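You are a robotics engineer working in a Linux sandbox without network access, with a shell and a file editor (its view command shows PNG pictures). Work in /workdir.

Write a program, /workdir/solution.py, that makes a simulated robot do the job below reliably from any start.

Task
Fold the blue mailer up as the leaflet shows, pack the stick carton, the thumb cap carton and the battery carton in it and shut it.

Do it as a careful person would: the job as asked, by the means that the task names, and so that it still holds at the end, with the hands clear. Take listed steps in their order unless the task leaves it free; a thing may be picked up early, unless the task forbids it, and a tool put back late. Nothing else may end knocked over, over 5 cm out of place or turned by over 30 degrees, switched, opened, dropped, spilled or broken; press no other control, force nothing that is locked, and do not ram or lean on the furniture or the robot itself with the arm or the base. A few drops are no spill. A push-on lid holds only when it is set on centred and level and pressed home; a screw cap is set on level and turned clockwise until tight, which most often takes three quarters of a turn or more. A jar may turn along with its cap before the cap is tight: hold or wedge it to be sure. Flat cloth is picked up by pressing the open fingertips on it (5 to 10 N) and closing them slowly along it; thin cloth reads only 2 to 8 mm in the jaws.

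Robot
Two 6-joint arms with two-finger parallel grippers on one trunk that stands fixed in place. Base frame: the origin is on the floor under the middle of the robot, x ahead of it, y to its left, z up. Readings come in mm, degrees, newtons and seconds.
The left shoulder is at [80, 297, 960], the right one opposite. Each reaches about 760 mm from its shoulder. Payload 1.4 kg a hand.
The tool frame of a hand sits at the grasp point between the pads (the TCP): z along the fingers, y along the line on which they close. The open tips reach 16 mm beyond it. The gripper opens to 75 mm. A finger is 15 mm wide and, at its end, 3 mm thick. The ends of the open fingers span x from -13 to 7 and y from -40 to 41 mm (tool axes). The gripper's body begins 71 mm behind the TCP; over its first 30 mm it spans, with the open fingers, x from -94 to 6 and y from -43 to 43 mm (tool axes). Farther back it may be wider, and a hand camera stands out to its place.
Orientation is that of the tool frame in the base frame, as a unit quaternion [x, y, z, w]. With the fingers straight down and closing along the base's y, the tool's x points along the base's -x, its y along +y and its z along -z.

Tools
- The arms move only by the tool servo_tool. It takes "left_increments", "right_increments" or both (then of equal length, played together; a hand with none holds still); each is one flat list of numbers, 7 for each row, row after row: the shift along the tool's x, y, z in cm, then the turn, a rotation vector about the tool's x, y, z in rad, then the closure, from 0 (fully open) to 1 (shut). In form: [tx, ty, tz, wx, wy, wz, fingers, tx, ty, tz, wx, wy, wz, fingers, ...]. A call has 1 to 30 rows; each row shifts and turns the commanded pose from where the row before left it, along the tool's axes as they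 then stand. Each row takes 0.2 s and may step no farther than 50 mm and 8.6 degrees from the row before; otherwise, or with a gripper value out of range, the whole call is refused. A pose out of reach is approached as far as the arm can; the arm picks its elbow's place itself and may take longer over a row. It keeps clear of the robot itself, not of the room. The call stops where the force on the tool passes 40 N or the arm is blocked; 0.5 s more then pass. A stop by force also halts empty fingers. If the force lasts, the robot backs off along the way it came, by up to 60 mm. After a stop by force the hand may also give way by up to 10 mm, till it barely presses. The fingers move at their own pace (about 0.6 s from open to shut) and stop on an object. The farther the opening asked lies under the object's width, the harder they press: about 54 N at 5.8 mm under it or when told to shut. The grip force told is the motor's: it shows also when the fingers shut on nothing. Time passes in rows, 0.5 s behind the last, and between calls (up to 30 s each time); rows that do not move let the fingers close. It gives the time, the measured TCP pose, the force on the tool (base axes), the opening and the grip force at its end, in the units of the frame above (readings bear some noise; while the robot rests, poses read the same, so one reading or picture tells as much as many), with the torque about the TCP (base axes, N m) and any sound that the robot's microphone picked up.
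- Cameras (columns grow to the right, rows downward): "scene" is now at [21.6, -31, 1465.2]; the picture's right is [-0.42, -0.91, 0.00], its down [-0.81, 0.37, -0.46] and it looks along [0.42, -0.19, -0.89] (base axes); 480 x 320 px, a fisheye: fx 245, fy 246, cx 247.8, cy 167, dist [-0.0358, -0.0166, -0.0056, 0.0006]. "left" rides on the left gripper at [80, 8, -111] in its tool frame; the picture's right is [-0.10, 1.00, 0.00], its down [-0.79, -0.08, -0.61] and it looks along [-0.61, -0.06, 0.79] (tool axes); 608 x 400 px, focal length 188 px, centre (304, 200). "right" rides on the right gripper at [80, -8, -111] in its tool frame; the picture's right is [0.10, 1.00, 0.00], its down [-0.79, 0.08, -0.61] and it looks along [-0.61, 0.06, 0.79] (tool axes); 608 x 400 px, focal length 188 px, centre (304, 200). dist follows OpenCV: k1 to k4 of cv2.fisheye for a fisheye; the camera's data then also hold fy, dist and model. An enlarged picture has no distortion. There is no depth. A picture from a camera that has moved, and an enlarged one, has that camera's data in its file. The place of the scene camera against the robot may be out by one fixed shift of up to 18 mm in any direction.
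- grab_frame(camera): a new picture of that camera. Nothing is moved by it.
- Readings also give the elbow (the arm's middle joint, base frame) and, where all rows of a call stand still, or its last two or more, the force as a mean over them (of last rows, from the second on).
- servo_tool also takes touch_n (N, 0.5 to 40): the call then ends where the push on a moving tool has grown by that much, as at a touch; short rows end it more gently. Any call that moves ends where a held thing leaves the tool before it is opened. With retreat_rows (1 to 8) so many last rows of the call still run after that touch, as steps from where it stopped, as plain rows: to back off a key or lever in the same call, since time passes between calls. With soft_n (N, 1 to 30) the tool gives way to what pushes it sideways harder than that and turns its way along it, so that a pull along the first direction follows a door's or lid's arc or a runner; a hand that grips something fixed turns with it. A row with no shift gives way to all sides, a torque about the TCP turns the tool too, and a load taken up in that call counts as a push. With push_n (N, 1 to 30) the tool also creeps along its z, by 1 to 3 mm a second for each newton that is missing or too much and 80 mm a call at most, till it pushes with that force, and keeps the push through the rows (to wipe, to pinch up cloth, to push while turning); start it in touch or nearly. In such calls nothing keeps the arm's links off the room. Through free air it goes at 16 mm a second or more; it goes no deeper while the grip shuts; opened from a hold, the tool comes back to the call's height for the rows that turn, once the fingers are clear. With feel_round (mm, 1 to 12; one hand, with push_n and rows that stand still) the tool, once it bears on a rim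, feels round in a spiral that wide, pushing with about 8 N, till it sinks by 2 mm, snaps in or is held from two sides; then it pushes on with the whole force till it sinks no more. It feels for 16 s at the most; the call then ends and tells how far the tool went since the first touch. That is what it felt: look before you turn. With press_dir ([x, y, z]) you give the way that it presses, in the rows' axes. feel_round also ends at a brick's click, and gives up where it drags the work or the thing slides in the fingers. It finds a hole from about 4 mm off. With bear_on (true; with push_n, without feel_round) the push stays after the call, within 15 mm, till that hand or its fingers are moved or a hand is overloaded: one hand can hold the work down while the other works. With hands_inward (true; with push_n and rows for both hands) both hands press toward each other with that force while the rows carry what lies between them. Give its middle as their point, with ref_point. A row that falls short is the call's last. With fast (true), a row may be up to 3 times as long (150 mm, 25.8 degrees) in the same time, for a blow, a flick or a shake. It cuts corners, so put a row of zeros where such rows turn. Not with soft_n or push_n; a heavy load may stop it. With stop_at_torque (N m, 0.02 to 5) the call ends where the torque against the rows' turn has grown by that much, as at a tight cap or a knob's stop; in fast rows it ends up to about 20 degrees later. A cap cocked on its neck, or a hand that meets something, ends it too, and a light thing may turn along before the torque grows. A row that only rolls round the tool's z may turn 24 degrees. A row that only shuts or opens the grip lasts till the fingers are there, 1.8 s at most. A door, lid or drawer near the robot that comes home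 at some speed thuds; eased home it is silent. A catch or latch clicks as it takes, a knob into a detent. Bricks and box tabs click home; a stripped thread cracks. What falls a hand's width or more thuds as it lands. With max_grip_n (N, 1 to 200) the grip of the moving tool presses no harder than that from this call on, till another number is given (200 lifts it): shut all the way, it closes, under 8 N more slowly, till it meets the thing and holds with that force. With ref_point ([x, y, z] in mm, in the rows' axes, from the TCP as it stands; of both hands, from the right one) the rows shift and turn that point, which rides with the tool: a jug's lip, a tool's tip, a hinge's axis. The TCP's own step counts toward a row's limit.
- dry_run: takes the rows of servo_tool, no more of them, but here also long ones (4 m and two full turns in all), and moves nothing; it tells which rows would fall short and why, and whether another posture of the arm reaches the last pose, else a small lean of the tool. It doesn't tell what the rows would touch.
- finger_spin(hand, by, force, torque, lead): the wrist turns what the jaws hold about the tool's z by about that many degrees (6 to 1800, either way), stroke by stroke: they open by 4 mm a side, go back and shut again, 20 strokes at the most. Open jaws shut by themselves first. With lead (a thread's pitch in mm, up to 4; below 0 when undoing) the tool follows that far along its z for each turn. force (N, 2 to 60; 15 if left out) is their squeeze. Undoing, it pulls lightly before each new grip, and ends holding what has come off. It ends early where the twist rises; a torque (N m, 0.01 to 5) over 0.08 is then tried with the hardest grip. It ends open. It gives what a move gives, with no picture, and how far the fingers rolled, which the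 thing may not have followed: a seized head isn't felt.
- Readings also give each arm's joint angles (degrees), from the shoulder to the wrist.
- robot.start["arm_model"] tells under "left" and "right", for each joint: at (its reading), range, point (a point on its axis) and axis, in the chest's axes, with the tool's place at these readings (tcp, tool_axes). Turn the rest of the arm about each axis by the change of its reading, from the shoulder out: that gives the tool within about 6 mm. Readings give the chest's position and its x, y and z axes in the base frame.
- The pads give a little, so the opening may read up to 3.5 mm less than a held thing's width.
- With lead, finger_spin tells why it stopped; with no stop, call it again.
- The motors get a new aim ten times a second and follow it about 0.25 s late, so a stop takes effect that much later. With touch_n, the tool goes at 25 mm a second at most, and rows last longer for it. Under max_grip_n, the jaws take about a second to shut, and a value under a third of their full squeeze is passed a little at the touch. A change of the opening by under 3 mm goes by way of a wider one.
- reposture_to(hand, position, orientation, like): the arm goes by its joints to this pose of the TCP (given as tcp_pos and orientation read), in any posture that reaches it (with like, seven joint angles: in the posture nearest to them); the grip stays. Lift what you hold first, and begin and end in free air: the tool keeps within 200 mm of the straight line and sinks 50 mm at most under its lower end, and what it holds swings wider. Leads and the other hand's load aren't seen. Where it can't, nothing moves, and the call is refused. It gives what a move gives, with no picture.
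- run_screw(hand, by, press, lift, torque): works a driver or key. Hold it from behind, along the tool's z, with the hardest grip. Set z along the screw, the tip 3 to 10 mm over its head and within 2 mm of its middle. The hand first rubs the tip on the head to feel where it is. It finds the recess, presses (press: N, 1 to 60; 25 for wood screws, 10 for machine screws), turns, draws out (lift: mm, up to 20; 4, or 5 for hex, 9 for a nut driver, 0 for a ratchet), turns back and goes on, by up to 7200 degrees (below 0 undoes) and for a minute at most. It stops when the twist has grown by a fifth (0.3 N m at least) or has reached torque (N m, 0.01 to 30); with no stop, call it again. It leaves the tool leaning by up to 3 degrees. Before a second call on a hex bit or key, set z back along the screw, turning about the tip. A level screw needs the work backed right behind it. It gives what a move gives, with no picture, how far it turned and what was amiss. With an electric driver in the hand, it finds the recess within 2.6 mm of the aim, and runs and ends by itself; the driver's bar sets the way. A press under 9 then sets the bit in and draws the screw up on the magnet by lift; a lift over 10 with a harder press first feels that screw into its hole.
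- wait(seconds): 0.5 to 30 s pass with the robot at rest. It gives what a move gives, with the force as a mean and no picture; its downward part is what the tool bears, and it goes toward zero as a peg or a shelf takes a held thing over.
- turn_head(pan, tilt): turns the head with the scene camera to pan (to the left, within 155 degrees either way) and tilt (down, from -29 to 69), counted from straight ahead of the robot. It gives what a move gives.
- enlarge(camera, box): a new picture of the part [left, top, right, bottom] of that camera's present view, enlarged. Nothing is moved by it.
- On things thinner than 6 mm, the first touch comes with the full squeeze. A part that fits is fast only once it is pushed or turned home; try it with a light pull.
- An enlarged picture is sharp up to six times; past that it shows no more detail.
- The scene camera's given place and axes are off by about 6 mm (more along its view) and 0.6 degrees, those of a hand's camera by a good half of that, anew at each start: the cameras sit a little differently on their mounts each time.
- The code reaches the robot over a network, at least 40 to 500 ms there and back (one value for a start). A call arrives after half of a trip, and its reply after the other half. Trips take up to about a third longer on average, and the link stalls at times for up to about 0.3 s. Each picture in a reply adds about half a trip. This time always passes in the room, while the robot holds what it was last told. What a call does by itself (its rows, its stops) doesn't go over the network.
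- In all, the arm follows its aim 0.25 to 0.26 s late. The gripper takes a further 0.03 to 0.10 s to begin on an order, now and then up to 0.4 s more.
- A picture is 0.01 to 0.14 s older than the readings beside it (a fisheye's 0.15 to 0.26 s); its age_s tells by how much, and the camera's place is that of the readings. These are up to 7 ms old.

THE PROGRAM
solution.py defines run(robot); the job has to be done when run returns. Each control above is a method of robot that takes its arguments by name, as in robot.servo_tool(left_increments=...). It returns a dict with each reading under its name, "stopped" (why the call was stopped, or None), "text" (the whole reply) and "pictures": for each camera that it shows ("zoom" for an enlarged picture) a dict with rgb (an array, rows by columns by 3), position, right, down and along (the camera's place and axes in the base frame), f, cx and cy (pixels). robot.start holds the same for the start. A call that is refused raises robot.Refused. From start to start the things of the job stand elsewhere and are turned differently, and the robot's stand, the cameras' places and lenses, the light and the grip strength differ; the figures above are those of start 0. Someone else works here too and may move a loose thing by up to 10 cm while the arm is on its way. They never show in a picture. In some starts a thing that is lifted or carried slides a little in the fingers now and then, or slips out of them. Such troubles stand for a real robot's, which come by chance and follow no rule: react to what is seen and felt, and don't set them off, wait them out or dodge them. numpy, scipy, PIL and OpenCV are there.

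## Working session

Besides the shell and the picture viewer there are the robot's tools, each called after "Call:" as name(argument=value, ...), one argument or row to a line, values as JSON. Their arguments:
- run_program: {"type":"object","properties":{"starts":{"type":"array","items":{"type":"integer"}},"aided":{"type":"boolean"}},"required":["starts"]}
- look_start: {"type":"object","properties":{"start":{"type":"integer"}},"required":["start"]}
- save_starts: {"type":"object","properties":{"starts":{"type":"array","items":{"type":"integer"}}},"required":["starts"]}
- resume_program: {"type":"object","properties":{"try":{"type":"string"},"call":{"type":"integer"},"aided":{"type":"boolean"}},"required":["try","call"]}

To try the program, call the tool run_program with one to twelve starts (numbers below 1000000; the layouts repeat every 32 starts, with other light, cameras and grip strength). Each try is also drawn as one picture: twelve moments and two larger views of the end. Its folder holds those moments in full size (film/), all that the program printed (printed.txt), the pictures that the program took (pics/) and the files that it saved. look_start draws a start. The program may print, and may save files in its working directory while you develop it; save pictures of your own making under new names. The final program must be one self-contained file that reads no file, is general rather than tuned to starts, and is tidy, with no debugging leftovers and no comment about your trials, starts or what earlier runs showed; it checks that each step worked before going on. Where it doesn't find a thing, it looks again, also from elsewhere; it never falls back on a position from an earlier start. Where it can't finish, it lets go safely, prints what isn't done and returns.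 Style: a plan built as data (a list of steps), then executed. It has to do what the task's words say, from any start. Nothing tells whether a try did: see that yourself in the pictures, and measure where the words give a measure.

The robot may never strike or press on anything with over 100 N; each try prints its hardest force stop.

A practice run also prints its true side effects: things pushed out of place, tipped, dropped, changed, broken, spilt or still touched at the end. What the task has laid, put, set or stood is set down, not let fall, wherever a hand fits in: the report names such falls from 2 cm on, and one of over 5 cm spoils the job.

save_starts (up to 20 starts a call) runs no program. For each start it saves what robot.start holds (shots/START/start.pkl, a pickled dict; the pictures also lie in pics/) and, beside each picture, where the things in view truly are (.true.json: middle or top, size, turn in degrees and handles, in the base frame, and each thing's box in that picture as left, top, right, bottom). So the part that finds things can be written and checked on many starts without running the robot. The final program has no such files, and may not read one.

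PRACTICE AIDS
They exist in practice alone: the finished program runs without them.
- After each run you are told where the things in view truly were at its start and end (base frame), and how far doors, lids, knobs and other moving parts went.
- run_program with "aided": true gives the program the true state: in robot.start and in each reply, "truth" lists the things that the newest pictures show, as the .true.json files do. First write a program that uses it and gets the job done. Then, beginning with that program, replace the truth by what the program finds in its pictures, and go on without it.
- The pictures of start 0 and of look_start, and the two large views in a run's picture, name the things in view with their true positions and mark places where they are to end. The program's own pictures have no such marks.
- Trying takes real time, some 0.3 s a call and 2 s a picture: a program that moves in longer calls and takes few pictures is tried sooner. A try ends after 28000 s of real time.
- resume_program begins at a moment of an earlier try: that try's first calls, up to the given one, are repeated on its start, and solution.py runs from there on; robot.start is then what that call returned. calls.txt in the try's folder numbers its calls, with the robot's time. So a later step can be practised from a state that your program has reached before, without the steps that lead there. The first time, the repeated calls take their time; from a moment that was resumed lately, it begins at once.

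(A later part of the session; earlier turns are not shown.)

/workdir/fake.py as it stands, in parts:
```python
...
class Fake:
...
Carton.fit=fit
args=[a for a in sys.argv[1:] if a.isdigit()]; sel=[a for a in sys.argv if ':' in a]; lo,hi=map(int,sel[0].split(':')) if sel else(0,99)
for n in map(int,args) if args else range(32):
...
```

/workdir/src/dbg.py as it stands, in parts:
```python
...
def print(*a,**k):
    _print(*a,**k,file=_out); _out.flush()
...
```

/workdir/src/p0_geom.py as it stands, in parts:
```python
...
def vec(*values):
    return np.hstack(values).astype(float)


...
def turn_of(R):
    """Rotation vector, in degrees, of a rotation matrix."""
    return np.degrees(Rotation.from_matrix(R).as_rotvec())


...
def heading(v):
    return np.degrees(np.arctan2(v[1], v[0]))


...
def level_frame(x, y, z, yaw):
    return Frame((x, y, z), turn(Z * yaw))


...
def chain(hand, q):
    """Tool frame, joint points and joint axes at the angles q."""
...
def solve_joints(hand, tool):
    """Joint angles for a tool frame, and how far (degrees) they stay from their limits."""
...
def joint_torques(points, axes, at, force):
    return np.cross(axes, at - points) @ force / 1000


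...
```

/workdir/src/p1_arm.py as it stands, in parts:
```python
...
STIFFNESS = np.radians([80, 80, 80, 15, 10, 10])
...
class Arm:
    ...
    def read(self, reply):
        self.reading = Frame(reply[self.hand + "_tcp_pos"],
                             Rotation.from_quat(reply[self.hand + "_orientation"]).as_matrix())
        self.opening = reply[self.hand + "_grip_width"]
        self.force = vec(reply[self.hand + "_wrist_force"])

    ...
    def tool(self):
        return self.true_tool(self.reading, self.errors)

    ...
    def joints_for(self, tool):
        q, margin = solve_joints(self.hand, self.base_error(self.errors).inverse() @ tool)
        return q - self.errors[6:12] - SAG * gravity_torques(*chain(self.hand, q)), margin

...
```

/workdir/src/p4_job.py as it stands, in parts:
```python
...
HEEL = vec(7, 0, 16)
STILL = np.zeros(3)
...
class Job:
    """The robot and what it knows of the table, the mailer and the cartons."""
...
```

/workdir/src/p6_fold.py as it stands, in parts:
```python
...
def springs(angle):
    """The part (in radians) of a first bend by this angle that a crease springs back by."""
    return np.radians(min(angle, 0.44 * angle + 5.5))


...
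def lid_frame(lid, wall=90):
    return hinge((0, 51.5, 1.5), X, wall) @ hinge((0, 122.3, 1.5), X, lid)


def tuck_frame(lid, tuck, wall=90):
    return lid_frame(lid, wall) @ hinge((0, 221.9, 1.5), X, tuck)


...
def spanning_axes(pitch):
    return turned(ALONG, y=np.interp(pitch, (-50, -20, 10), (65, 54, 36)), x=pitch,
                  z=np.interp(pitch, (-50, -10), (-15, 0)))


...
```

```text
truly, at the start (base frame, mm): blue mailer middle [283.0, 149.0, 741.0], turned -88.0 degrees; stick carton middle [270.0, -143.0, 748.0], turned 121.0 degrees; blue mailer inside top [287.0, 150.0, 743.0], turned -88.0 degrees; thumb cap carton middle [556.0, -120.0, 748.0], turned 6.0 degrees; battery carton middle [453.0, -123.0, 748.0], turned 61.0 degrees; blue mailer back wall middle [370.0, 153.0, 741.0], turned to -0.0 degrees (shut 90.0, open 0.0); blue mailer right inner wall middle [291.0, -51.0, 741.0], turned to -0.0 degrees (shut 90.0, open 0.0); blue mailer right back ear middle [373.0, 45.0, 741.0], turned to 0.0 degrees (shut 90.0, open 0.0); blue mailer right outer wall middle [288.0, 25.0, 741.0], turned to -0.0 degrees (shut 90.0, open 0.0); blue mailer right wall top middle [290.0, -13.0, 741.0], turned to -0.0 degrees (shut 90.0, open 0.0); blue mailer front wall middle [196.0, 146.0, 741.0], turned to -0.0 degrees (shut 90.0, open 0.0); blue mailer right front ear middle [202.0, 38.0, 741.0], turned to -0.0 degrees (shut 90.0, open 0.0); blue mailer lid middle [455.0, 157.0, 741.0], turned to -0.0 degrees (shut 90.0, open 0.0); blue mailer left back ear middle [364.0, 261.0, 741.0], turned to 0.0 degrees (shut 90.0, open 0.0); blue mailer right lid wing middle [459.0, 54.0, 741.0], turned to 0.0 degrees (shut 90.0, open 0.0); blue mailer left outer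 wall middle [277.0, 273.0, 741.0], turned to -0.0 degrees (shut 90.0, open 0.0)
truly, at the end (base frame, mm): blue mailer middle [401.0, 17.0, 741.0], turned -91.0 degrees; stick carton middle [403.0, -12.0, 751.0], turned 0.0 degrees; blue mailer inside top [405.0, 17.0, 743.0], turned -91.0 degrees; thumb cap carton middle [399.0, 43.0, 751.0], turned 0.0 degrees; battery carton middle [403.0, 17.0, 768.0], turned -1.0 degrees; yellow lead middle [302.0, 524.0, 743.0]; yellow plug middle [373.0, 501.0, 746.0], turned -90.0 degrees; yellow plug middle [373.0, 547.0, 746.0], turned -90.0 degrees; black plug middle [370.0, 595.0, 746.0], turned -90.0 degrees; black lead middle [301.0, 618.0, 743.0]; black plug middle [370.0, 641.0, 746.0], turned -90.0 degrees; blue mailer left wall top middle [403.0, 102.0, 812.0], turned to 94.2 degrees (shut 90.0, open 0.0); blue mailer left front ear middle [374.0, 103.0, 775.0], turned to 90.0 degrees (shut 90.0, open 0.0); blue mailer left outer wall middle [403.0, 106.0, 777.0], turned to 89.6 degrees (shut 90.0, open 0.0); red plug middle [373.0, 689.0, 746.0], turned -90.0 degrees; blue mailer left inner wall middle [403.0, 99.0, 777.0], turned to 85.2 degrees (shut 90.0, open 0.0)
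truly, parts that move: blue mailer back wall turns from 90 (shut) to 0 (open) degrees: -0 at the start, -0.1 to 138.8 on the way, 89.4 at the end; blue mailer right inner wall turns from 90 (shut) to 0 (open) degrees: -0 at the start, -1.6 to 110 on the way, 97.7 at the end; blue mailer right back ear turns from 90 (shut) to 0 (open) degrees: 0 at the start, 0 to 137.7 on the way, 89.5 at the end; blue mailer right outer wall turns from 90 (shut) to 0 (open) degrees: -0 at the start, -2.7 to 90.3 on the way, 89.7 at the end; blue mailer right wall top turns from 90 (shut) to 0 (open) degrees: -0 at the start, -1.6 to 99.1 on the way, 81.6 at the end; blue mailer front wall turns from 90 (shut) to 0 (open) degrees: -0 at the start, -48.6 to 155.5 on the way, 90.7 at the end; blue mailer right front ear turns from 90 (shut) to 0 (open) degrees: -0 at the start, -53.6 to 164.4 on the way, 89.5 at the end; blue mailer lid turns from 90 (shut) to 0 (open) degrees: -0 at the start, -42.6 to 93.3 on the way, 93.2 at the end
END

start 122: the program ran to its end; ended at 1096 s after 358 calls; force stops 0; side effects: none; picture: runs/107_start122/film.png
truly, at the start (base frame, mm): blue mailer middle [402.0, 146.0, 741.0], turned -60.0 degrees; stick carton middle [298.0, -127.0, 748.0], turned 61.0 degrees; blue mailer inside top [405.0, 148.0, 743.0], turned -60.0 degrees; thumb cap carton middle [564.0, -124.0, 748.0], turned -138.0 degrees; battery carton middle [399.0, -92.0, 748.0], turned 59.0 degrees; blue mailer left outer wall middle [341.0, 254.0, 741.0], turned to -0.0 degrees (shut 90.0, open 0.0); blue mailer left front ear middle [274.0, 198.0, 741.0], turned to -0.0 degrees (shut 90.0, open 0.0); blue mailer front wall middle [326.0, 103.0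, 741.0], turned to 0.0 degrees (shut 90.0, open 0.0); blue mailer left wall top middle [321.0, 288.0, 741.0], turned to -0.0 degrees (shut 90.0, open 0.0); blue mailer left back ear middle [423.0, 282.0, 741.0], turned to 0.0 degrees (shut 90.0, open 0.0); blue mailer back wall middle [478.0, 189.0, 741.0], turned to -0.0 degrees (shut 90.0, open 0.0); blue mailer left inner wall middle [303.0, 321.0, 741.0], turned to -0.0 degrees (shut 90.0, open 0.0); blue mailer right front ear middle [380.0, 10.0, 741.0], turned to -0.0 degrees (shut 90.0, open 0.0); blue mailer right outer wall middle [463.0, 38.0, 741.0], turned to -0.0 degrees (shut 90.0, open 0.0); blue mailer right back ear middle [529.0, 94.0, 741.0], turned to 0.0 degrees (shut 90.0, open 0.0); blue mailer left lid wing middle [500.0, 320.0, 741.0], turned to 0.0 degrees (shut 90.0, open 0.0)
truly, at the end (base frame, mm): blue mailer middle [404.0, 24.0, 741.0], turned -88.0 degrees; blue mailer inside top [408.0, 24.0, 743.0], turned -88.0 degrees; thumb cap carton middle [402.0, -7.0, 751.0], turned -178.0 degrees; yellow lead middle [351.0, 474.0, 743.0]; yellow plug middle [423.0, 451.0, 746.0], turned -90.0 degrees; yellow plug middle [423.0, 497.0, 746.0], turned -90.0 degrees; black lead middle [351.0, 568.0, 743.0]; black plug middle [420.0, 545.0, 746.0], turned -90.0 degrees; black plug middle [420.0, 591.0, 746.0], turned -90.0 degrees; blue mailer left wall top middle [401.0, 109.0, 812.0], turned to 93.9 degrees (shut 90.0, open 0.0); red plug middle [423.0, 639.0, 746.0], turned -90.0 degrees; blue mailer left front ear middle [373.0, 108.0, 776.0], turned to 90.0 degrees (shut 90.0, open 0.0); blue mailer left outer wall middle [401.0, 112.0, 777.0], turned to 89.6 degrees (shut 90.0, open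 0.0); blue mailer left inner wall middle [401.0, 105.0, 777.0], turned to 85.5 degrees (shut 90.0, open 0.0); blue mailer left lid wing middle [405.0, 99.0, 784.0], turned to 94.0 degrees (shut 90.0, open 0.0); blue mailer left back ear middle [430.0, 110.0, 775.0], turned to 89.5 degrees (shut 90.0, open 0.0)
truly, parts that move: blue mailer left outer wall turns from 90 (shut) to 0 (open) degrees: -0 at the start, -2.9 to 90.4 on the way, 89.6 at the end; blue mailer left front ear turns from 90 (shut) to 0 (open) degrees: -0 at the start, -39.7 to 166.2 on the way, 90 at the end; blue mailer front wall turns from 90 (shut) to 0 (open) degrees: 0 at the start, -49.4 to 151.6 on the way, 89.9 at the end; blue mailer left wall top turns from 90 (shut) to 0 (open) degrees: -0 at the start, -0 to 94.3 on the way, 93.9 at the end; blue mailer left back ear turns from 90 (shut) to 0 (open) degrees: 0 at the start, -1.8 to 138.8 on the way, 89.5 at the end; blue mailer back wall turns from 90 (shut) to 0 (open) degrees: -0 at the start, -0 to 139.1 on the way, 90.3 at the end; blue mailer left inner wall turns from 90 (shut) to 0 (open) degrees: -0 at the start, -0 to 110.4 on the way, 85.5 at the end; blue mailer right front ear turns from 90 (shut) to 0 (open) degrees: -0 at the start, -39.7 to 164.5 on the way, 89.5 at the end
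END

start 125: the program ran to its end; ended at 1165 s after 410 calls; force stops 0; side effects: none; picture: runs/107_start125/film.png
truly, at the start (base frame, mm): blue mailer middle [348.0, 96.0, 741.0], turned -78.0 degrees; stick carton middle [420.0, -203.0, 748.0], turned -44.0 degrees; blue mailer inside top [352.0, 97.0, 743.0], turned -78.0 degrees; thumb cap carton middle [547.0, -184.0, 748.0], turned 98.0 degrees; battery carton middle [276.0, -207.0, 748.0], turned -92.0 degrees; blue mailer front wall middle [263.0, 78.0, 741.0], turned to 0.0 degrees (shut 90.0, open 0.0); blue mailer right front ear middle [287.0, -27.0, 741.0], turned to -0.0 degrees (shut 90.0, open 0.0); blue mailer back wall middle [433.0, 114.0, 741.0], turned to -0.0 degrees (shut 90.0, open 0.0); blue mailer left front ear middle [242.0, 183.0, 741.0], turned to -0.0 degrees (shut 90.0, open 0.0); blue mailer right outer wall middle [374.0, -25.0, 741.0], turned to -0.0 degrees (shut 90.0, open 0.0); blue mailer right inner wall middle [390.0, -100.0, 741.0], turned to -0.0 degrees (shut 90.0, open 0.0); blue mailer left outer wall middle [322.0, 217.0, 741.0], turned to -0.0 degrees (shut 90.0, open 0.0); blue mailer right back ear middle [454.0, 9.0, 741.0], turned to 0.0 degrees (shut 90.0, open 0.0); blue mailer right wall top middle [382.0, -63.0, 741.0], turned to -0.0 degrees (shut 90.0, open 0.0); blue mailer left back ear middle [409.0, 219.0, 741.0], turned to 0.0 degrees (shut 90.0, open 0.0); blue mailer left wall top middle [314.0, 255.0, 741.0], turned to -0.0 degrees (shut 90.0, open 0.0)
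truly, at the end (base frame, mm): blue mailer middle [410.0, 23.0, 741.0], turned -88.0 degrees; stick carton middle [400.0, -7.0, 751.0], turned 3.0 degrees; blue mailer inside top [414.0, 23.0, 743.0], turned -88.0 degrees; yellow lead middle [301.0, 424.0, 743.0]; yellow plug middle [373.0, 401.0, 746.0], turned -90.0 degrees; yellow plug middle [373.0, 447.0, 746.0], turned -90.0 degrees; black lead middle [301.0, 518.0, 743.0]; black plug middle [370.0, 495.0, 746.0], turned -90.0 degrees; black plug middle [370.0, 541.0, 746.0], turned -90.0 degrees; red plug middle [373.0, 589.0, 746.0], turned -90.0 degrees; blue mailer left wall top middle [407.0, 108.0, 812.0], turned to 93.9 degrees (shut 90.0, open 0.0); blue mailer left front ear middle [377.0, 107.0, 776.0], turned to 89.7 degrees (shut 90.0, open 0.0); blue mailer left outer wall middle [406.0, 112.0, 777.0], turned to 89.6 degrees (shut 90.0, open 0.0); blue mailer left inner wall middle [407.0, 105.0, 777.0], turned to 85.5 degrees (shut 90.0, open 0.0); blue mailer right wall top middle [412.0, -62.0, 813.0], turned to 81.8 degrees (shut 90.0, open 0.0); blue mailer left lid wing middle [409.0, 97.0, 784.0], turned to 97.8 degrees (shut 90.0, open 0.0)
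truly, parts that move: blue mailer front wall turns from 90 (shut) to 0 (open) degrees: 0 at the start, -51 to 160.2 on the way, 89.2 at the end; blue mailer right front ear turns from 90 (shut) to 0 (open) degrees: -0 at the start, -69.1 to 160.2 on the way, 89.5 at the end; blue mailer back wall turns from 90 (shut) to 0 (open) degrees: -0 at the start, -0.1 to 139.4 on the way, 91 at the end; blue mailer left front ear turns from 90 (shut) to 0 (open) degrees: -0 at the start, -69.1 to 162.3 on the way, 89.7 at the end; blue mailer right outer wall turns from 90 (shut) to 0 (open) degrees: -0 at the start, -2.9 to 90.3 on the way, 89.7 at the end; blue mailer right inner wall turns from 90 (shut) to 0 (open) degrees: -0 at the start, -1.5 to 110.3 on the way, 97.5 at the end; blue mailer left outer wall turns from 90 (shut) to 0 (open) degrees: -0 at the start, -3 to 90.4 on the way, 89.6 at the end; blue mailer right back ear turns from 90 (shut) to 0 (open) degrees: 0 at the start, 0 to 141.7 on the way, 89.5 at the end
END

start 127: the program ran to its end; ended at 947 s after 351 calls; force stops 0; side effects: none; picture: runs/107_start127/film.png
truly, at the start (base frame, mm): blue mailer middle [361.0, 218.0, 741.0], turned -118.0 degrees; stick carton middle [321.0, -131.0, 748.0], turned 2.0 degrees; blue mailer inside top [364.0, 216.0, 743.0], turned -118.0 degrees; thumb cap carton middle [407.0, -24.0, 748.0], turned -108.0 degrees; battery carton middle [492.0, -64.0, 748.0], turned 119.0 degrees; blue mailer front wall middle [284.0, 258.0, 741.0], turned to 0.0 degrees (shut 90.0, open 0.0); blue mailer back wall middle [438.0, 177.0, 741.0], turned to -0.0 degrees (shut 90.0, open 0.0); blue mailer right outer wall middle [303.0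, 108.0, 741.0], turned to -0.0 degrees (shut 90.0, open 0.0); blue mailer right front ear middle [235.0, 162.0, 741.0], turned to -0.0 degrees (shut 90.0, open 0.0); blue mailer right back ear middle [386.0, 82.0, 741.0], turned to 0.0 degrees (shut 90.0, open 0.0); blue mailer right wall top middle [285.0, 74.0, 741.0], turned to -0.0 degrees (shut 90.0, open 0.0); blue mailer left outer wall middle [419.0, 327.0, 741.0], turned to -0.0 degrees (shut 90.0, open 0.0); blue mailer left front ear middle [336.0, 353.0, 741.0], turned to -0.0 degrees (shut 90.0, open 0.0); blue mailer left back ear middle [487.0, 273.0, 741.0], turned to 0.0 degrees (shut 90.0, open 0.0); blue mailer right inner wall middle [267.0, 40.0, 741.0], turned to -0.0 degrees (shut 90.0, open 0.0); blue mailer lid middle [513.0, 137.0, 741.0], turned to -0.0 degrees (shut 90.0, open 0.0)
truly, at the end (base frame, mm): blue mailer middle [406.0, 23.0, 741.0], turned -90.0 degrees; blue mailer inside top [410.0, 23.0, 743.0], turned -90.0 degrees; thumb cap carton middle [399.0, -4.0, 751.0], turned -180.0 degrees; battery carton middle [406.0, 22.0, 768.0], turned 0.0 degrees; yellow lead middle [302.0, 524.0, 743.0]; yellow plug middle [373.0, 501.0, 746.0], turned -90.0 degrees; yellow plug middle [373.0, 547.0, 746.0], turned -90.0 degrees; black plug middle [370.0, 595.0, 746.0], turned -90.0 degrees; black lead middle [301.0, 618.0, 743.0]; black plug middle [370.0, 641.0, 746.0], turned -90.0 degrees; blue mailer left wall top middle [406.0, 108.0, 813.0], turned to 89.7 degrees (shut 90.0, open 0.0); blue mailer left front ear middle [377.0, 108.0, 776.0], turned to 89.9 degrees (shut 90.0, open 0.0); blue mailer left outer wall middle [406.0, 111.0, 777.0], turned to 89.6 degrees (shut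 90.0, open 0.0); blue mailer left inner wall middle [406.0, 104.0, 778.0], turned to 89.8 degrees (shut 90.0, open 0.0); blue mailer left lid wing middle [409.0, 97.0, 784.0], turned to 95.5 degrees (shut 90.0, open 0.0); blue mailer left back ear middle [434.0, 108.0, 775.0], turned to 89.5 degrees (shut 90.0, open 0.0)
truly, parts that move: blue mailer front wall turns from 90 (shut) to 0 (open) degrees: 0 at the start, -47.4 to 154.9 on the way, 89.2 at the end; blue mailer back wall turns from 90 (shut) to 0 (open) degrees: -0 at the start, -0.1 to 138.7 on the way, 91 at the end; blue mailer right outer wall turns from 90 (shut) to 0 (open) degrees: -0 at the start, -2.9 to 90.3 on the way, 89.7 at the end; blue mailer right front ear turns from 90 (shut) to 0 (open) degrees: -0 at the start, -51.3 to 162.4 on the way, 89.5 at the end; blue mailer right back ear turns from 90 (shut) to 0 (open) degrees: 0 at the start, 0 to 140 on the way, 89.5 at the end; blue mailer right wall top turns from 90 (shut) to 0 (open) degrees: -0 at the start, -1.4 to 99.1 on the way, 82.3 at the end; blue mailer left outer wall turns from 90 (shut) to 0 (open) degrees: -0 at the start, -3 to 90.4 on the way, 89.6 at the end; blue mailer left front ear turns from 90 (shut) to 0 (open) degrees: -0 at the start, -51.3 to 163.1 on the way, 89.9 at the end
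END

start 105: the program ran to its end; ended at 998 s after 385 calls; force stops 0; side effects: none; picture: runs/107_start105/film.png
truly, at the start (base frame, mm): blue mailer middle [460.0, 208.0, 741.0], turned -78.0 degrees; stick carton middle [478.0, -94.0, 748.0], turned 116.0 degrees; blue mailer inside top [463.0, 209.0, 743.0], turned -78.0 degrees; thumb cap carton middle [622.0, 16.0, 748.0], turned -96.0 degrees; battery carton middle [579.0, -106.0, 748.0], turned 85.0 degrees; blue mailer front wall middle [375.0, 190.0, 741.0], turned to 0.0 degrees (shut 90.0, open 0.0); blue mailer right front ear middle [399.0, 85.0, 741.0], turned to -0.0 degrees (shut 90.0, open 0.0); blue mailer left front ear middle [353.0, 295.0, 741.0], turned to -0.0 degrees (shut 90.0, open 0.0); blue mailer right outer wall middle [486.0, 87.0, 741.0], turned to -0.0 degrees (shut 90.0, open 0.0); blue mailer left outer wall middle [433.0, 329.0, 741.0], turned to -0.0 degrees (shut 90.0, open 0.0); blue mailer right wall top middle [494.0, 49.0, 741.0], turned to -0.0 degrees (shut 90.0, open 0.0); blue mailer left wall top middle [425.0, 367.0, 741.0], turned to -0.0 degrees (shut 90.0, open 0.0); blue mailer back wall middle [545.0, 227.0, 741.0], turned to -0.0 degrees (shut 90.0, open 0.0); blue mailer right inner wall middle [502.0, 12.0, 741.0], turned to -0.0 degrees (shut 90.0, open 0.0); blue mailer left inner wall middle [417.0, 404.0, 741.0], turned to -0.0 degrees (shut 90.0, open 0.0); blue mailer right back ear middle [566.0, 121.0, 741.0], turned to 0.0 degrees (shut 90.0, open 0.0)
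truly, at the end (base frame, mm): blue mailer middle [402.0, 15.0, 741.0], turned -89.0 degrees; blue mailer inside top [406.0, 15.0, 743.0], turned -89.0 degrees; thumb cap carton middle [412.0, 14.0, 768.0], turned -178.0 degrees; battery carton middle [396.0, -12.0, 751.0], turned 1.0 degrees; yellow lead middle [452.0, 524.0, 743.0]; yellow plug middle [523.0, 501.0, 746.0], turned -90.0 degrees; blue mailer left wall top middle [400.0, 100.0, 813.0], turned to 86.6 degrees (shut 90.0, open 0.0); black lead middle [451.0, 618.0, 743.0]; blue mailer left front ear middle [371.0, 99.0, 776.0], turned to 89.8 degrees (shut 90.0, open 0.0); yellow plug middle [523.0, 547.0, 746.0], turned -90.0 degrees; blue mailer left outer wall middle [400.0, 103.0, 777.0], turned to 89.6 degrees (shut 90.0, open 0.0); blue mailer left inner wall middle [400.0, 96.0, 778.0], turned to 92.8 degrees (shut 90.0, open 0.0); blue mailer left lid wing middle [403.0, 88.0, 784.0], turned to 97.4 degrees (shut 90.0, open 0.0); blue mailer left back ear middle [428.0, 101.0, 775.0], turned to 89.5 degrees (shut 90.0, open 0.0); black plug middle [520.0, 595.0, 746.0], turned -90.0 degrees; blue mailer right wall top middle [404.0, -70.0, 813.0], turned to 82.8 degrees (shut 90.0, open 0.0)
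truly, parts that move: blue mailer front wall turns from 90 (shut) to 0 (open) degrees: 0 at the start, -49 to 153.3 on the way, 89.2 at the end; blue mailer right front ear turns from 90 (shut) to 0 (open) degrees: -0 at the start, -45.9 to 161.5 on the way, 89.5 at the end; blue mailer left front ear turns from 90 (shut) to 0 (open) degrees: -0 at the start, -45.9 to 162.5 on the way, 89.8 at the end; blue mailer right outer wall turns from 90 (shut) to 0 (open) degrees: -0 at the start, -2.9 to 90.3 on the way, 89.7 at the end; blue mailer left outer wall turns from 90 (shut) to 0 (open) degrees: -0 at the start, -2.9 to 90.4 on the way, 89.6 at the end; blue mailer right wall top turns from 90 (shut) to 0 (open) degrees: -0 at the start, -1.6 to 98.8 on the way, 82.8 at the end; blue mailer left wall top turns from 90 (shut) to 0 (open) degrees: -0 at the start, -0.1 to 90.4 on the way, 86.6 at the end; blue mailer back wall turns from 90 (shut) to 0 (open) degrees: -0 at the start, -3.6 to 139 on the way, 91 at the end
END

start 112: the program ran to its end; ended at 1000 s after 353 calls; force stops 0; side effects: none; picture: runs/107_start112/film.png
truly, at the start (base frame, mm): blue mailer middle [450.0, 59.0, 741.0], turned -62.0 degrees; stick carton middle [658.0, -178.0, 748.0], turned 69.0 degrees; blue mailer inside top [453.0, 60.0, 743.0], turned -62.0 degrees; thumb cap carton middle [534.0, -218.0, 748.0], turned -104.0 degrees; battery carton middle [453.0, -211.0, 748.0], turned -49.0 degrees; blue mailer left front ear middle [323.0, 113.0, 741.0], turned to -0.0 degrees (shut 90.0, open 0.0); blue mailer left outer wall middle [391.0, 168.0, 741.0], turned to -0.0 degrees (shut 90.0, open 0.0); blue mailer front wall middle [373.0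, 17.0, 741.0], turned to 0.0 degrees (shut 90.0, open 0.0); blue mailer left wall top middle [372.0, 202.0, 741.0], turned to -0.0 degrees (shut 90.0, open 0.0); blue mailer left inner wall middle [354.0, 235.0, 741.0], turned to -0.0 degrees (shut 90.0, open 0.0); blue mailer left back ear middle [474.0, 194.0, 741.0], turned to 0.0 degrees (shut 90.0, open 0.0); blue mailer back wall middle [526.0, 100.0, 741.0], turned to -0.0 degrees (shut 90.0, open 0.0); blue mailer right front ear middle [425.0, -77.0, 741.0], turned to -0.0 degrees (shut 90.0, open 0.0); blue mailer right outer wall middle [508.0, -51.0, 741.0], turned to -0.0 degrees (shut 90.0, open 0.0); blue mailer left lid wing middle [552.0, 231.0, 741.0], turned to 0.0 degrees (shut 90.0, open 0.0); blue mailer right back ear middle [576.0, 4.0, 741.0], turned to 0.0 degrees (shut 90.0, open 0.0)
truly, at the end (base frame, mm): blue mailer middle [401.0, 24.0, 741.0], turned -89.0 degrees; stick carton middle [405.0, 21.0, 767.0], turned 1.0 degrees; blue mailer inside top [405.0, 24.0, 743.0], turned -89.0 degrees; yellow lead middle [451.0, 424.0, 743.0]; black lead middle [451.0, 518.0, 743.0]; yellow plug middle [523.0, 401.0, 746.0], turned -90.0 degrees; yellow plug middle [523.0, 447.0, 746.0], turned -90.0 degrees; black plug middle [520.0, 495.0, 746.0], turned -90.0 degrees; blue mailer left wall top middle [399.0, 109.0, 812.0], turned to 93.9 degrees (shut 90.0, open 0.0); blue mailer left front ear middle [370.0, 108.0, 776.0], turned to 89.6 degrees (shut 90.0, open 0.0); black plug middle [520.0, 541.0, 746.0], turned -90.0 degrees; blue mailer left outer wall middle [399.0, 112.0, 777.0], turned to 89.6 degrees (shut 90.0, open 0.0); blue mailer left inner wall middle [399.0, 105.0, 777.0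], turned to 85.5 degrees (shut 90.0, open 0.0); blue mailer left lid wing middle [402.0, 99.0, 784.0], turned to 95.1 degrees (shut 90.0, open 0.0); blue mailer left back ear middle [427.0, 110.0, 775.0], turned to 89.5 degrees (shut 90.0, open 0.0); red plug middle [523.0, 589.0, 746.0], turned -90.0 degrees
truly, parts that move: blue mailer left front ear turns from 90 (shut) to 0 (open) degrees: -0 at the start, -50.4 to 166.2 on the way, 89.6 at the end; blue mailer left outer wall turns from 90 (shut) to 0 (open) degrees: -0 at the start, -3 to 90.4 on the way, 89.6 at the end; blue mailer front wall turns from 90 (shut) to 0 (open) degrees: 0 at the start, -48.4 to 154.6 on the way, 89.6 at the end; blue mailer left wall top turns from 90 (shut) to 0 (open) degrees: -0 at the start, -0 to 94.4 on the way, 93.9 at the end; blue mailer left inner wall turns from 90 (shut) to 0 (open) degrees: -0 at the start, -0 to 110.4 on the way, 85.5 at the end; blue mailer left back ear turns from 90 (shut) to 0 (open) degrees: 0 at the start, -1.7 to 144.3 on the way, 89.5 at the end; blue mailer back wall turns from 90 (shut) to 0 (open) degrees: -0 at the start, -2.5 to 139 on the way, 90.7 at the end; blue mailer right front ear turns from 90 (shut) to 0 (open) degrees: -0 at the start, -50.4 to 164 on the way, 89.5 at the end
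END
```

```bash
cd /workdir; for d in runs/107_start*; do echo "== $d"; grep -E "!|END" $d/log.txt | cut -c1-190 | head -9; done; awk '/^25 /{f=1} f' runs/107_start68/log.txt | cut -c1-150 | head -42
```

```text
== runs/107_start103
END 373 1687s M(403,9,1) BW=91 FW=89 LBE=90 LFE=90 LIW=90 LLW=95 LOW=90 LWT=89 L=92 RBE=90 RFE=90 RIW=94 RLW=99 ROW=90 RWT=86 TF=88
== runs/107_start104
END 368 1740s M(404,24,2) BW=91 FW=90 LBE=90 LFE=90 LIW=85 LLW=96 LOW=90 LWT=94 L=92 RBE=90 RFE=90 RIW=97 RLW=97 ROW=90 RWT=82 TF=88
== runs/107_start105
END 385 1725s M(402,15,1) BW=91 FW=89 LBE=90 LFE=90 LIW=93 LLW=97 LOW=90 LWT=87 L=92 RBE=90 RFE=90 RIW=97 RLW=96 ROW=90 RWT=83 TF=88
== runs/107_start111
  ! failed 40 the stick carton is not where it was ['clear_cartons:1340', '<genexpr>:1340', 'carry_aside:1276'] M(458,152,-15) 
  ! failed 254 stopped in row 13 (right hand): the force on the tool passed its limit at 40 N (the readin ['roll_side:1693', 'lock_side:1710', '_go3:2115'] M(402,25,6) RIW=98 RWT=83
END 379 1849s M(402,18,1) BW=91 FW=89 LBE=90 LFE=90 LIW=85 LLW=96 LOW=90 LWT=94 L=92 RBE=90 RFE=90 RIW=96 RLW=98 ROW=90 RWT=83 TF=88
== runs/107_start112
END 353 1677s M(401,24,1) BW=91 FW=90 LBE=90 LFE=90 LIW=86 LLW=95 LOW=90 LWT=94 L=92 RBE=90 RFE=90 RIW=94 RLW=97 ROW=90 RWT=85 TF=88
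== runs/107_start117
END 335 1623s M(401,17,-1) BW=89 FW=91 LBE=90 LFE=90 LIW=85 LLW=96 LOW=90 LWT=94 L=93 RBE=90 RFE=90 RIW=98 RLW=96 ROW=90 RWT=82 TF=86
== runs/107_start122
  ! failed 55 the battery carton is not where it was ['clear_cartons:1340', '<genexpr>:1340', 'carry_aside:1276'] M(402,146,30) 
END 358 1851s M(404,24,2) BW=90 FW=90 LBE=90 LFE=90 LIW=86 LLW=94 LOW=90 LWT=94 L=92 RBE=90 RFE=90 RIW=96 RLW=97 ROW=90 RWT=83 TF=87
== runs/107_start125
  ! failed 125 the pad has slipped over the front wall's edge ['lift_front:1471'] M(369,59,2) 
  ! check 252 M(404,27,5) 
  ! check 253 M(404,26,5) 
  ! check 264 M(408,22,5) 
  ! check 265 M(408,22,5) 
  ! check 276 M(413,16,6) 
  ! check 277 M(413,16,6) 
END 410 2051s M(410,23,2) BW=91 FW=89 LBE=90 LFE=90 LIW=86 LLW=98 LOW=90 LWT=94 L=92 RBE=90 RFE=90 RIW=98 RLW=100 ROW=90 RWT=82 TF=88
== runs/107_start127
END 351 1665s M(406,23,0) BW=91 FW=89 LBE=90 LFE=90 LIW=90 LLW=96 LOW=90 LWT=90 L=92 RBE=90 RFE=90 RIW=97 RLW=96 ROW=90 RWT=82 TF=88
== runs/107_start68
  ! check 282 M(402,10,3) 
  ! check 283 M(402,10,3) 
  ! check 408 M(417,17,2) 
  ! check 411 M(417,17,2) 
  ! check 426 M(420,15,2) 
  ! check 429 M(420,15,2) 
  ! check 450 M(424,16,1) 
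  ! check 453 M(424,16,1) 
  ! failed 457 a pose was out of reach ['shut_lid:1887', 'tuck_in:1870', '_go3:2115'] M(423,15,1) 
== runs/107_start83
END 394 1882s M(406,17,-1) BW=91 FW=90 LBE=90 LFE=90 LIW=91 LLW=97 LOW=90 LWT=88 L=92 RBE=90 RFE=90 RIW=99 RLW=96 ROW=90 RWT=80 TF=88
== runs/107_start94
  ! check 330 M(396,17,-1) 
  ! check 331 M(397,17,-1) 
END 371 1833s M(402,20,0) BW=91 FW=89 LBE=90 LFE=90 LIW=92 LLW=95 LOW=90 LWT=88 L=92 RBE=90 RFE=90 RIW=97 RLW=97 ROW=90 RWT=82 TF=88
25 fold the left wing c384 1793s  M(406,18,-1) 
      385 l take  [-0. -0. -2.] F [1. 1. 2.] w0.0 M(406,18,-1) 
      386 l take  [ 0. -2.  0.] F [ 3. -4. 11.] w0.0 M(406,18,-1) 
      387 l bear_down  [ 3. -5. -6.] F [ 4. -4. 28.] w0.0 M(407,18,-1) LIW=85 LWT=94
      388 r release  [ 0. -5. -0.] F [-1. -1. -1.] w25.5 M(407,18,-1) 
    look 389 e(-1,2,-0) L=9/-0
      391 r tip_lid  [-0.  6.  6.] F [0. 3. 4.] w0.0 M(407,18,-1) L=46
      392 r tip_lid  [ 0. -4. -1.] F [-0.  1. -1.] w0.0 M(407,18,-1) L=21
      393 r look_from_side  [ 2. -5. -2.] F [-1. -2. -1.] w74.9 M(407,18,-1) 
    look 395 e(-0,2,-1) BW=89/91 L=26/21 TF=53/55
26 tip the lid forward c395 1852s  M(407,18,-1) 
      396 l bear_down  [ 2. -3. -5.] F [ 3. -4. 24.] w0.0 M(407,18,-1) 
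      397 r tuck_in  [ 1. -3. -0.] F [-0. -0. -0.] w66.1 M(407,17,-1) L=25
      398 r tuck_in  [  5. -17. -10.] F [-1. -1.  2.] w41.0 M(407,17,-1) L=51 TF=102
      399 r tuck_in  [ 4. -7. -4.] F [ 2. -4.  7.] w41.0 M(416,17,3) L=67 TF=95
      400 r tuck_in  [ 4. -9. -7.] F [-2.  3.  1.] w74.9 M(416,17,3) L=77 TF=57
      401 r shut_lid  [ 7. -9. -1.] F [ 3. -3. 21.] w74.5 M(416,17,3) L=87 TF=34
      403 r shut_lid  [ 3. -5. -2.] F [ 2. -2. -1.] w74.9 M(417,17,3) L=54 TF=45
      404 l release  [-0.  1. -2.] F [-1.  1. -2.] w0.0 M(417,17,2) 
      405 l park  [ 1.  2. -1.] F [-2. -1. -2.] w0.0 M(417,17,2) 
      406 r look_from_side  [-0. -3. -2.] F [1. 2. 2.] w74.9 M(417,17,2) 
    look 408 e(-1,2,-0) BW=93/91 L=53/54 TF=59/45
  ! check 408 M(417,17,2) 
      409 r look_from_side  [ 3. -2. -1.] F [0. 1. 2.] w74.9 M(417,17,2) 
    look 411 e(-1,2,-0) BW=93/91 L=54/54 TF=55/45
  ! check 411 M(417,17,2) 
      412 l take  [ 2. -1. -3.] F [0. 0. 2.] w0.0 M(417,17,2) 
      413 l take  [ 2. -3.  0.] F [ 2. -3. 11.] w0.0 M(418,17,2) 
      414 l bear_down  [ 4. -5. -5.] F [ 4. -5. 26.] w0.0 M(418,17,2) 
      415 r tuck_in  [ 2. -5. -4.] F [-2.  2. -0.] w66.1 M(418,17,2) L=59 TF=56
      416 r tuck_in  [ 10. -16. -16.] F [-1. -0.  1.] w41.4 M(418,16,2) L=74
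      417 r tuck_in  [-3. -7.  2.] F [ 1. -5.  7.] w41.0 M(418,16,3) L=88 TF=42
      418 r tuck_in  [ 6. -8. -9.] F [-1.  4.  0.] w74.9 M(419,16,3) L=82 TF=52
      419 r shut_lid  [  8. -10.  -1.] F [ 4. -3. 21.] w74.5 M(419,16,3) L=90 TF=18
      421 r shut_lid  [ 5. -2. -3.] F [-0.  2. -1.] w74.9 M(420,16,2) L=57
      422 l release  [-1.  0.  1.] F [-2. -1. -1.] w0.0 M(420,15,2) 
      423 l park  [-1.  4. -4.] F [-0.  0. -1.] w0.0 M(420,15,2) 
      424 r look_from_side  [ 1. -3. -2.] F [1. 1. 0.] w74.9 M(420,15,2) 
    look 426 e(-1,2,-0) BW=90/88 L=56/57 TF=111/20
  ! check 426 M(420,15,2) 
      427 r look_from_side  [ 0. -3. -1.] F [ 0.  1. -0.] w74.9 M(420,15,2) 
    look 429 e(-1,3,-0) BW=90/88 L=56/57 TF=113/20
```

```bash
cd /workdir && for d in runs/107_start* runs/106_start{64,76,25,107,110,83}; do awk -v d=$d '/^25 /{f=1} f&&/look.*TF=/&&!k{k=1; s=$3" "$5" "$6} f&&/tuck_in/&&m<4{m++; x=$0; gsub(/\./,"",x); match(x,/\[[^]]*\]/); a=substr(x,RSTART,RLENGTH); gsub(/ +/," ",a); match($0,/M\([0-9]*/); b=substr($0,RSTART+2,RLENGTH-2); sub(/.*\) /,"",x); t=t" |"a" "b" "x} END{if(s)print d,s,t}' $d/log.txt; done | cut -c6-230; echo; for s in 125 68 111; do awk '/^16 /{f=1} /^17 /{f=0} f' runs/107_start$s/log.txt | grep -v "park\|back_off\|release" | cut -c1-130 | head -34; done
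```

```text
107_start103 e(-1,2,-1) L=20/14 TF=50/55  |[ 0 3 -0] 403 TF=58 |[ 3 -8 -7] 403 L=42 TF=114 |[ 2 -3 -11] 403 L=70 |[ 2 -5 -2] 406 TF=105
107_start104 e(1,2,-1) L=17/15 TF=53/55  |[2 1 1] 401  |[ 4 -11 -5] 402 L=45 TF=114 |[ 4 -5 -10] 402 L=66 |[ 0 1 -1] 403 TF=106
107_start105 e(1,1,-2) L=22/18 TF=55/57  |[ 0 0 -0] 401  |[ 3 -8 -4] 401 L=38 TF=114 |[ 2 -4 -5] 401 L=65 |[-1 5 2] 401 TF=109
107_start111 e(0,1,-1) L=23/12 TF=47/53  |[ 1 4 -3] 398 TF=59 |[ 3 -9 -6] 399 L=42 TF=114 |[ 3 -4 -10] 399 L=70 |[ 4 -5 -4] 401 TF=104
107_start112 e(0,3,-0) L=26/19 TF=54/56  |[-0 0 -0] 400 L=22 TF=60 |[ 4 -9 -5] 400 L=38 TF=115 |[ 4 -5 -6] 400 L=65 |[-1 -0 0] 401 TF=107
107_start117 e(0,2,0) L=22/16 TF=53/57  |[-0 -1 -2] 400  |[ 4 -9 -7] 400 L=39 TF=115 |[ 3 -3 -8] 400 L=67 |[-1 4 -0] 401 TF=106
107_start122 e(1,2,-1) L=17/17 TF=54/57  |[2 1 1] 402  |[ 5 -14 -9] 402 L=50 TF=110 |[ 4 -5 -10] 402 L=69 TF=115 |[ 1 -0 -2] 403 TF=105
107_start125 e(-1,0,-0) L=23/18 TF=56/58  |[ 0 -1 -0] 405  |[ 4 -11 -8] 405 L=40 TF=112 |[ 5 -2 -7] 409 L=66 |[ 1 -2 -1] 409 L=70 TF=105
107_start127 e(1,2,0) L=24/18 TF=55/57  |[-0 1 -1] 404 L=22 |[ 2 -11 -8] 405 L=46 TF=113 |[ 1 -4 -9] 405 L=72 |[-0 -1 -3] 405 TF=105
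107_start68 e(-0,2,-1) L=26/21 TF=53/55  |[ 1 -3 -0] 407 L=25 |[ 5 -17 -10] 407 L=51 TF=102 |[ 4 -7 -4] 416 L=67 TF=95 |[ 4 -9 -7] 416 L=77 TF=57
107_start83 e(-0,4,-0) L=27/19 TF=46/51  |[1 2 0] 404 TF=56 |[ 4 -12 -6] 405 L=46 TF=111 |[ 3 -6 -9] 405 L=73 |[ 2 -3 -3] 405 TF=104
107_start94 e(-0,3,-1) L=15/16 TF=45/47  |[-2 3 -2] 400 TF=52 |[ -0 -13 -8] 400 L=49 TF=109 |[ -1 -4 -10] 401 L=68 TF=115 |[-3 3 -2] 401 TF=106
106_start64 e(0,2,-0) L=22/13 TF=51/56  |[ 1 5 -1] 408 TF=62 |[ 4 -5 -5] 411 L=41 TF=112 |[ 3 1 -3] 412 L=64 |[ 2 4 -1] 412 L=69 TF=106
106_start76 e(1,2,-1) L=19/17 TF=56/58  |[0 1 1] 400  |[ 5 -8 -6] 400 L=42 TF=114 |[ 5 0 -6] 401 L=69 |[-1 3 -0] 401 TF=104
106_start25 e(-1,1,0) L=24/20 TF=55/57  |[ 1 -1 -2] 405 L=24 |[ 5 -10 -7] 405 L=43 TF=112 |[ 4 -2 -9] 406 L=67 |[ 1 -3 -4] 410 L=74 TF=102
106_start107 e(-1,3,-1) L=26/18 TF=52/58  |[2 1 2] 404  |[ 6 -10 -5] 404 L=45 TF=111 |[ 5 -5 -8] 405 L=71 |[ 5 -1 -2] 405 TF=104
106_start110 e(-0,2,-1) L=22/17 TF=52/55  |[ 1 -0 1] 403 TF=60 |[ 3 -10 -5] 404 L=43 TF=115 |[ 3 -5 -7] 404 L=66 |[-0 3 2] 404 TF=108
106_start83 e(0,3,0) L=17/15 TF=54/56  |[-0 3 -1] 399 TF=64 |[ 4 2 -8] 419 L=46 TF=104 |[ 2 11 3] 428 L=62 TF=99 |[ 4 -1 -10] 428 L=81 TF=59

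16 loosen the right side flap c242 1190s  M(404,25,5) 
      243 l bear_down  [ 4.  1. -3.] F [-2. -1. 14.] w8.7 M(404,25,5) 
      244 r roll_side  [ 0.  0. -2.] F [ 1.  2. -3.] w0.0 M(404,25,5) ROW=24
      246 r roll_side  [-2.  5.  1.] F [ 3. -2.  4.] w34.2 M(405,27,6) RBE=90 RIW=60 ROW=90 RWT=98
      247 l bear_down  [ 5.  2. -3.] F [-2. -0. 14.] w8.8 M(405,27,6) 
      248 r lock_side  [-5.  6. -2.] F [-3.  2. -1.] w22.9 M(405,27,6) LIW=88 LWT=92 RIW=82 RWT=85
      249 r lock_side  [ 2.  1. -2.] F [ 0.  1. -2.] w25.3 M(404,26,5) RBE=86 RIW=45 ROW=56 RWT=56
      251 r lock_side  [ 2.  1. -2.] F [ 1. -1. -2.] w0.0 M(404,27,5) ROW=46
    look 252 e(0,3,0) ROW=48/46
  ! check 252 M(404,27,5) 
    look 253 e(-0,3,-0) ROW=48/46 RWT=66/55 RIW=32/44
  ! check 253 M(404,26,5) 
      254 l bear_down  [ 4.  0. -4.] F [ 2. -5. 14.] w8.7 M(404,26,5) 
      256 r roll_side  [ 1.  1. -0.] F [-0.  1. -3.] w0.0 M(405,26,5) 
      258 r roll_side  [-36.  14.  18.] F [-3. -3.  7.] w33.3 M(408,29,7) RBE=89 RIW=59 ROW=89 RWT=94
      259 l bear_down  [ 6.  2. -4.] F [-0. -2. 14.] w8.8 M(408,29,7) 
      260 r lock_side  [-27.  11.  10.] F [-5.  0.  0.] w0.0 M(408,27,6) RIW=68 RWT=86
      261 r lock_side  [-0. -0. -3.] F [ 1.  0. -2.] w25.1 M(408,21,5) RBE=86 RIW=48 ROW=54 RWT=60
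      263 r lock_side  [ 2.  0. -3.] F [-2.  1. -1.] w0.0 M(408,22,5) RIW=44 ROW=48 RWT=55
    look 264 e(1,3,-0) ROW=51/48
  ! check 264 M(408,22,5) 
    look 265 e(-0,3,0) ROW=48/48 RWT=108/55 RIW=90/44
  ! check 265 M(408,22,5) 
      266 l bear_down  [ 2.  0. -4.] F [ 2. -3. 14.] w8.7 M(409,21,6) 
      268 r roll_side  [ 1. -0. -2.] F [ 1.  1. -2.] w0.0 M(409,21,5) 
      270 r roll_side  [-34.  13.  18.] F [-3. -3.  8.] w33.0 M(413,25,8) RBE=89 RIW=58 ROW=89 RWT=95
      271 l bear_down  [ 5.  1. -4.] F [ 0. -3. 15.] w8.8 M(413,25,8) 
      272 r lock_side  [-27.  10.   8.] F [-6.  1.  0.] w0.0 M(413,23,7) RIW=68 RWT=86
      273 r lock_side  [-1. -1. -3.] F [ 0. -0. -1.] w25.1 M(412,15,6) RBE=86 RIW=48 ROW=55 RWT=60
      275 r lock_side  [ 1.  0. -4.] F [-1.  0. -2.] w0.0 M(413,16,6) ROW=48 RWT=55
    look 276 e(1,3,0) ROW=51/48
  ! check 276 M(413,16,6) 
    look 277 e(0,3,0) ROW=49/48 RWT=94/55 RIW=2/44
  ! check 277 M(413,16,6) 
16 loosen the right side flap c272 1270s  M(400,9,2) 
      273 l bear_down  [ 0. -1. -5.] F [ 3. -2. 16.] w8.7 M(400,9,2) 
      274 r roll_side  [-1. -4.  2.] F [ 1.  1. -1.] w0.0 M(400,9,2) ROW=24
      276 r roll_side  [-1.  3.  7.] F [ 2. -2.  5.] w34.2 M(403,11,3) RBE=90 RFE=90 RIW=57 ROW=90 RWT=99
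      277 l bear_down  [ 1.  0. -5.] F [ 1. -1. 15.] w8.7 M(403,11,3) 
      278 r lock_side  [-3.  4.  5.] F [-0.  1. -2.] w18.6 M(402,11,3) RIW=91 RWT=79
      279 r lock_side  [ 2. -4. -0.] F [ 1.  0. -2.] w25.1 M(402,10,2) RIW=108 RWT=70
      281 r lock_side  [-0. -2.  2.] F [-0. -0. -1.] w0.0 M(402,10,3) 
    look 282 e(-1,7,-2) ROW=90/90
  ! check 282 M(402,10,3) 
    look 283 e(-0,7,-2) ROW=90/90 RWT=90/70 RIW=90/107
  ! check 283 M(402,10,3) 
      284 l bear_down  [ 2.  1. -5.] F [ 0. -2. 16.] w8.7 M(402,9,2) 
      286 r roll_side  [-0. -3.  1.] F [ 1.  2. -1.] w0.0 M(402,9,2) 
      288 r roll_side  [ 1. -5.  1.] F [ 2. -1.  4.] w34.2 M(401,10,2) RIW=85 RWT=75
      289 l bear_down  [ 2.  2. -5.] F [-1. -0. 15.] w8.7 M(401,10,2) 
      290 r lock_side  [ 3. -4.  0.] F [ 0. -0. -0.] w8.7 M(401,10,2) RIW=110 RWT=70
      291 r lock_side  [ 3. -5. -0.] F [-1.  0. -3.] w12.5 M(401,10,1) 
      292 r lock_side  [ 1. -8.  4.] F [ 2. -4. 24.] w8.7 M(401,10,1) RIW=102 RWT=78
      293 r lock_side  [ 1. -8.  4.] F [ 2. -6. 23.] w8.7 M(401,10,1) 
      294 r lock_side  [ 1. -8.  3.] F [ 2. -5. 23.] w8.7 M(401,10,1) 
      295 r lock_side  [ 1. -8.  3.] F [ 3. -5. 23.] w8.7 M(401,10,1) 
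      296 r lock_side  [ 3. -3. -1.] F [ 0. -0. -1.] w17.9 M(401,10,1) 
   >> 297 heard: click
      297 r lock_side  [ 2. -5.  7.] F [ 2. -7. 26.] w9.1 M(402,10,1) 
      298 r lock_side  [-0. -3. -0.] F [ 1. -0. -1.] w25.1 M(402,10,1) RIW=99
      300 r lock_side  [ 2. -2.  1.] F [ 0. -1. -1.] w0.0 M(402,10,1) 
    look 301 e(0,9,0) ROW=90/90
16 loosen the right side flap c246 1222s  M(399,22,6) 
      247 l bear_down  [ 3. -0. -1.] F [-1.  1. 14.] w8.6 M(399,22,6) 
      248 r roll_side  [ 3. -1. -3.] F [ 1. -0. -1.] w0.0 M(399,22,6) ROW=23
      250 r roll_side  [-1.  5.  1.] F [ 4. -3.  6.] w33.8 M(400,25,8) RBE=90 RFE=90 RIW=60 ROW=90 RWT=99
      251 l bear_down  [ 4. -0. -1.] F [-1.  2. 12.] w8.9 M(400,25,7) 
      252 r lock_side  [0. 4. 1.] F [-0.  2. -4.] w9.1 M(400,24,7) RIW=110 RWT=70
      253 r lock_side  [1. 4. 0.] F [-1.  1. -1.] w13.0 M(399,24,7) 
   >> 254 heard: click
   >> 254 stopped in row 13 (right hand): the force on the tool passed its limit at 40 N (the readings are from after the stop); t
  ! failed 254 stopped in row 13 (right hand): the force on the tool passed its limit at 40 N (the readin ['roll_side:1693', 'lock
    look 259 e(1,5,0) ROW=90/90 RWT=109/82 RIW=6/97
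```

```bash
cd /workdir && awk '/^23 /{f=1} /^25 /{f=0} f' runs/107_start94/log.txt | grep -v "park\|back_off\|release\|bear" | cut -c1-130 | head -24; cat > x13.py <<'P'
import sys; sys.argv=['x','99:99']
exec(open('fake.py').read().split("args=[a for")[0])
np.set_printoptions(precision=1,suppress=True)
F=Fake(0); J=F.job=Job(F); J.table.front,J.table.right=200,-300; h=J.right; J.box=level_frame(402,17,740,-90)
def disp(aim,force):
    q=h.arm.joints_for(aim.tool)[0]; tool,P,A=chain('right',q); g=chain('right',q+joint_torques(P,A,tool(aim.touch),J.box.R@force)/STIFFNESS)[0]
    return (g(aim.touch)-tool(aim.touch))@J.box.R, turn_of(g.R@tool.R.T)@J.box.R, round(solve_joints('right',g)[1])
for lid,tuck in((20,60),(26,80),(33,120),(25,120),(25,126),(45,120),(60,120),(60,126)):
    front, rear = tuck_frame(lid, tuck)((20, 264.9, 0)), lid_frame(lid)((20, 190.9, 0)); pitch = heading((rear - front)[1:])
    aim=h.aim((front+rear)/2,spanning_axes(pitch),40,STILL,HEEL); R=lid_frame(lid).R
    print(lid,tuck,round(pitch),round(np.linalg.norm(rear-front)),*disp(aim,R@vec(0,-3.8,1.2*springs(lid))),'| per N tang',disp(aim,R@vec(0,0,-1))[0])
P
python3 x13.py
```

```text
23 fold the tuck flap c323 1473s  M(400,17,1) 
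      326 r fold_wing  [ 4. 19.  4.] F [6. 0. 2.] w55.7 M(398,17,0) RLW=29
      327 r fold_wing  [ 0. 16.  4.] F [ 1. -4.  1.] w15.2 M(399,18,0) BW=91 RLW=21
      329 r fold_wing  [-0.  1. -1.] F [-2. -4.  0.] w56.4 M(396,17,-1) 
    look 330 e(1,2,0) L=18/5 RLW=29/21
  ! check 330 M(396,17,-1) 
    look 331 e(0,1,0) RLW=27/21
  ! check 331 M(397,17,-1) 
      333 r fold_wing  [-6. -3.  1.] F [ 3. -2.  0.] w55.7 M(397,18,-1) RLW=102
      334 r fold_wing  [ 2.  5. -1.] F [ 2. -3.  1.] w15.4 M(399,19,0) L=-3 RLW=164
      336 r fold_wing  [-3.  3.  0.] F [-1. -3. -0.] w56.6 M(398,20,0) RLW=97
    look 337 e(-1,3,-0) L=11/-3 RLW=98/97
24 fold the right wing c337 1593s  M(398,20,0) 
      338 r take  [-2. -2. -2.] F [ 0. -0.  2.] w2.5 M(399,20,0) 
    look 341 e(-2,3,-0) L=11/0
      342 l fold_wing  [-3. -8.  3.] F [ 1. -4.  2.] w55.9 M(399,21,0) LLW=93
      343 l fold_wing  [7. 5. 3.] F [ 2. -4.  1.] w18.2 M(399,21,0) LLW=157
      345 l fold_wing  [ 3. -3.  1.] F [-1. -1.  0.] w55.9 M(400,21,0) LLW=95
    look 346 e(-1,3,-0) L=10/3 LLW=97/95
20 60 -35 66 [  7.3   4.6 -18.4] [ 0.6 -3.3 -1.3] 29 | per N tang [0.4 4.7 1.8]
26 80 -17 59 [  8.8   5.2 -15.3] [ 0.7 -3.  -1. ] 40 | per N tang [-0.2  5.5  2.7]
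33 120 18 41 [ 10.4  -0.4 -12.4] [-0.8 -2.3 -1.1] 61 | per N tang [-0.9  6.5  5.4]
25 120 10 41 [  9.8  -1.2 -13.6] [-0.9 -2.4 -0.9] 63 | per N tang [-0.5  6.7  4.4]
25 126 14 38 [ 10.2  -2.6 -14.3] [-1.3 -2.4 -1. ] 67 | per N tang [-0.5  6.6  4.8]
45 120 30 41 [ 10.8   1.2 -10. ] [-0.6 -2.1 -1.4] 47 | per N tang [-1.5  6.   6.7]
60 120 45 41 [10.3  3.5 -6.2] [-0.2 -1.6 -1.8] 33 | per N tang [-1.9  4.7  7.2]
60 126 49 38 [10.3  2.9 -7.1] [-0.5 -1.6 -1.7] 31 | per N tang [-1.7  4.4  7.3]
```

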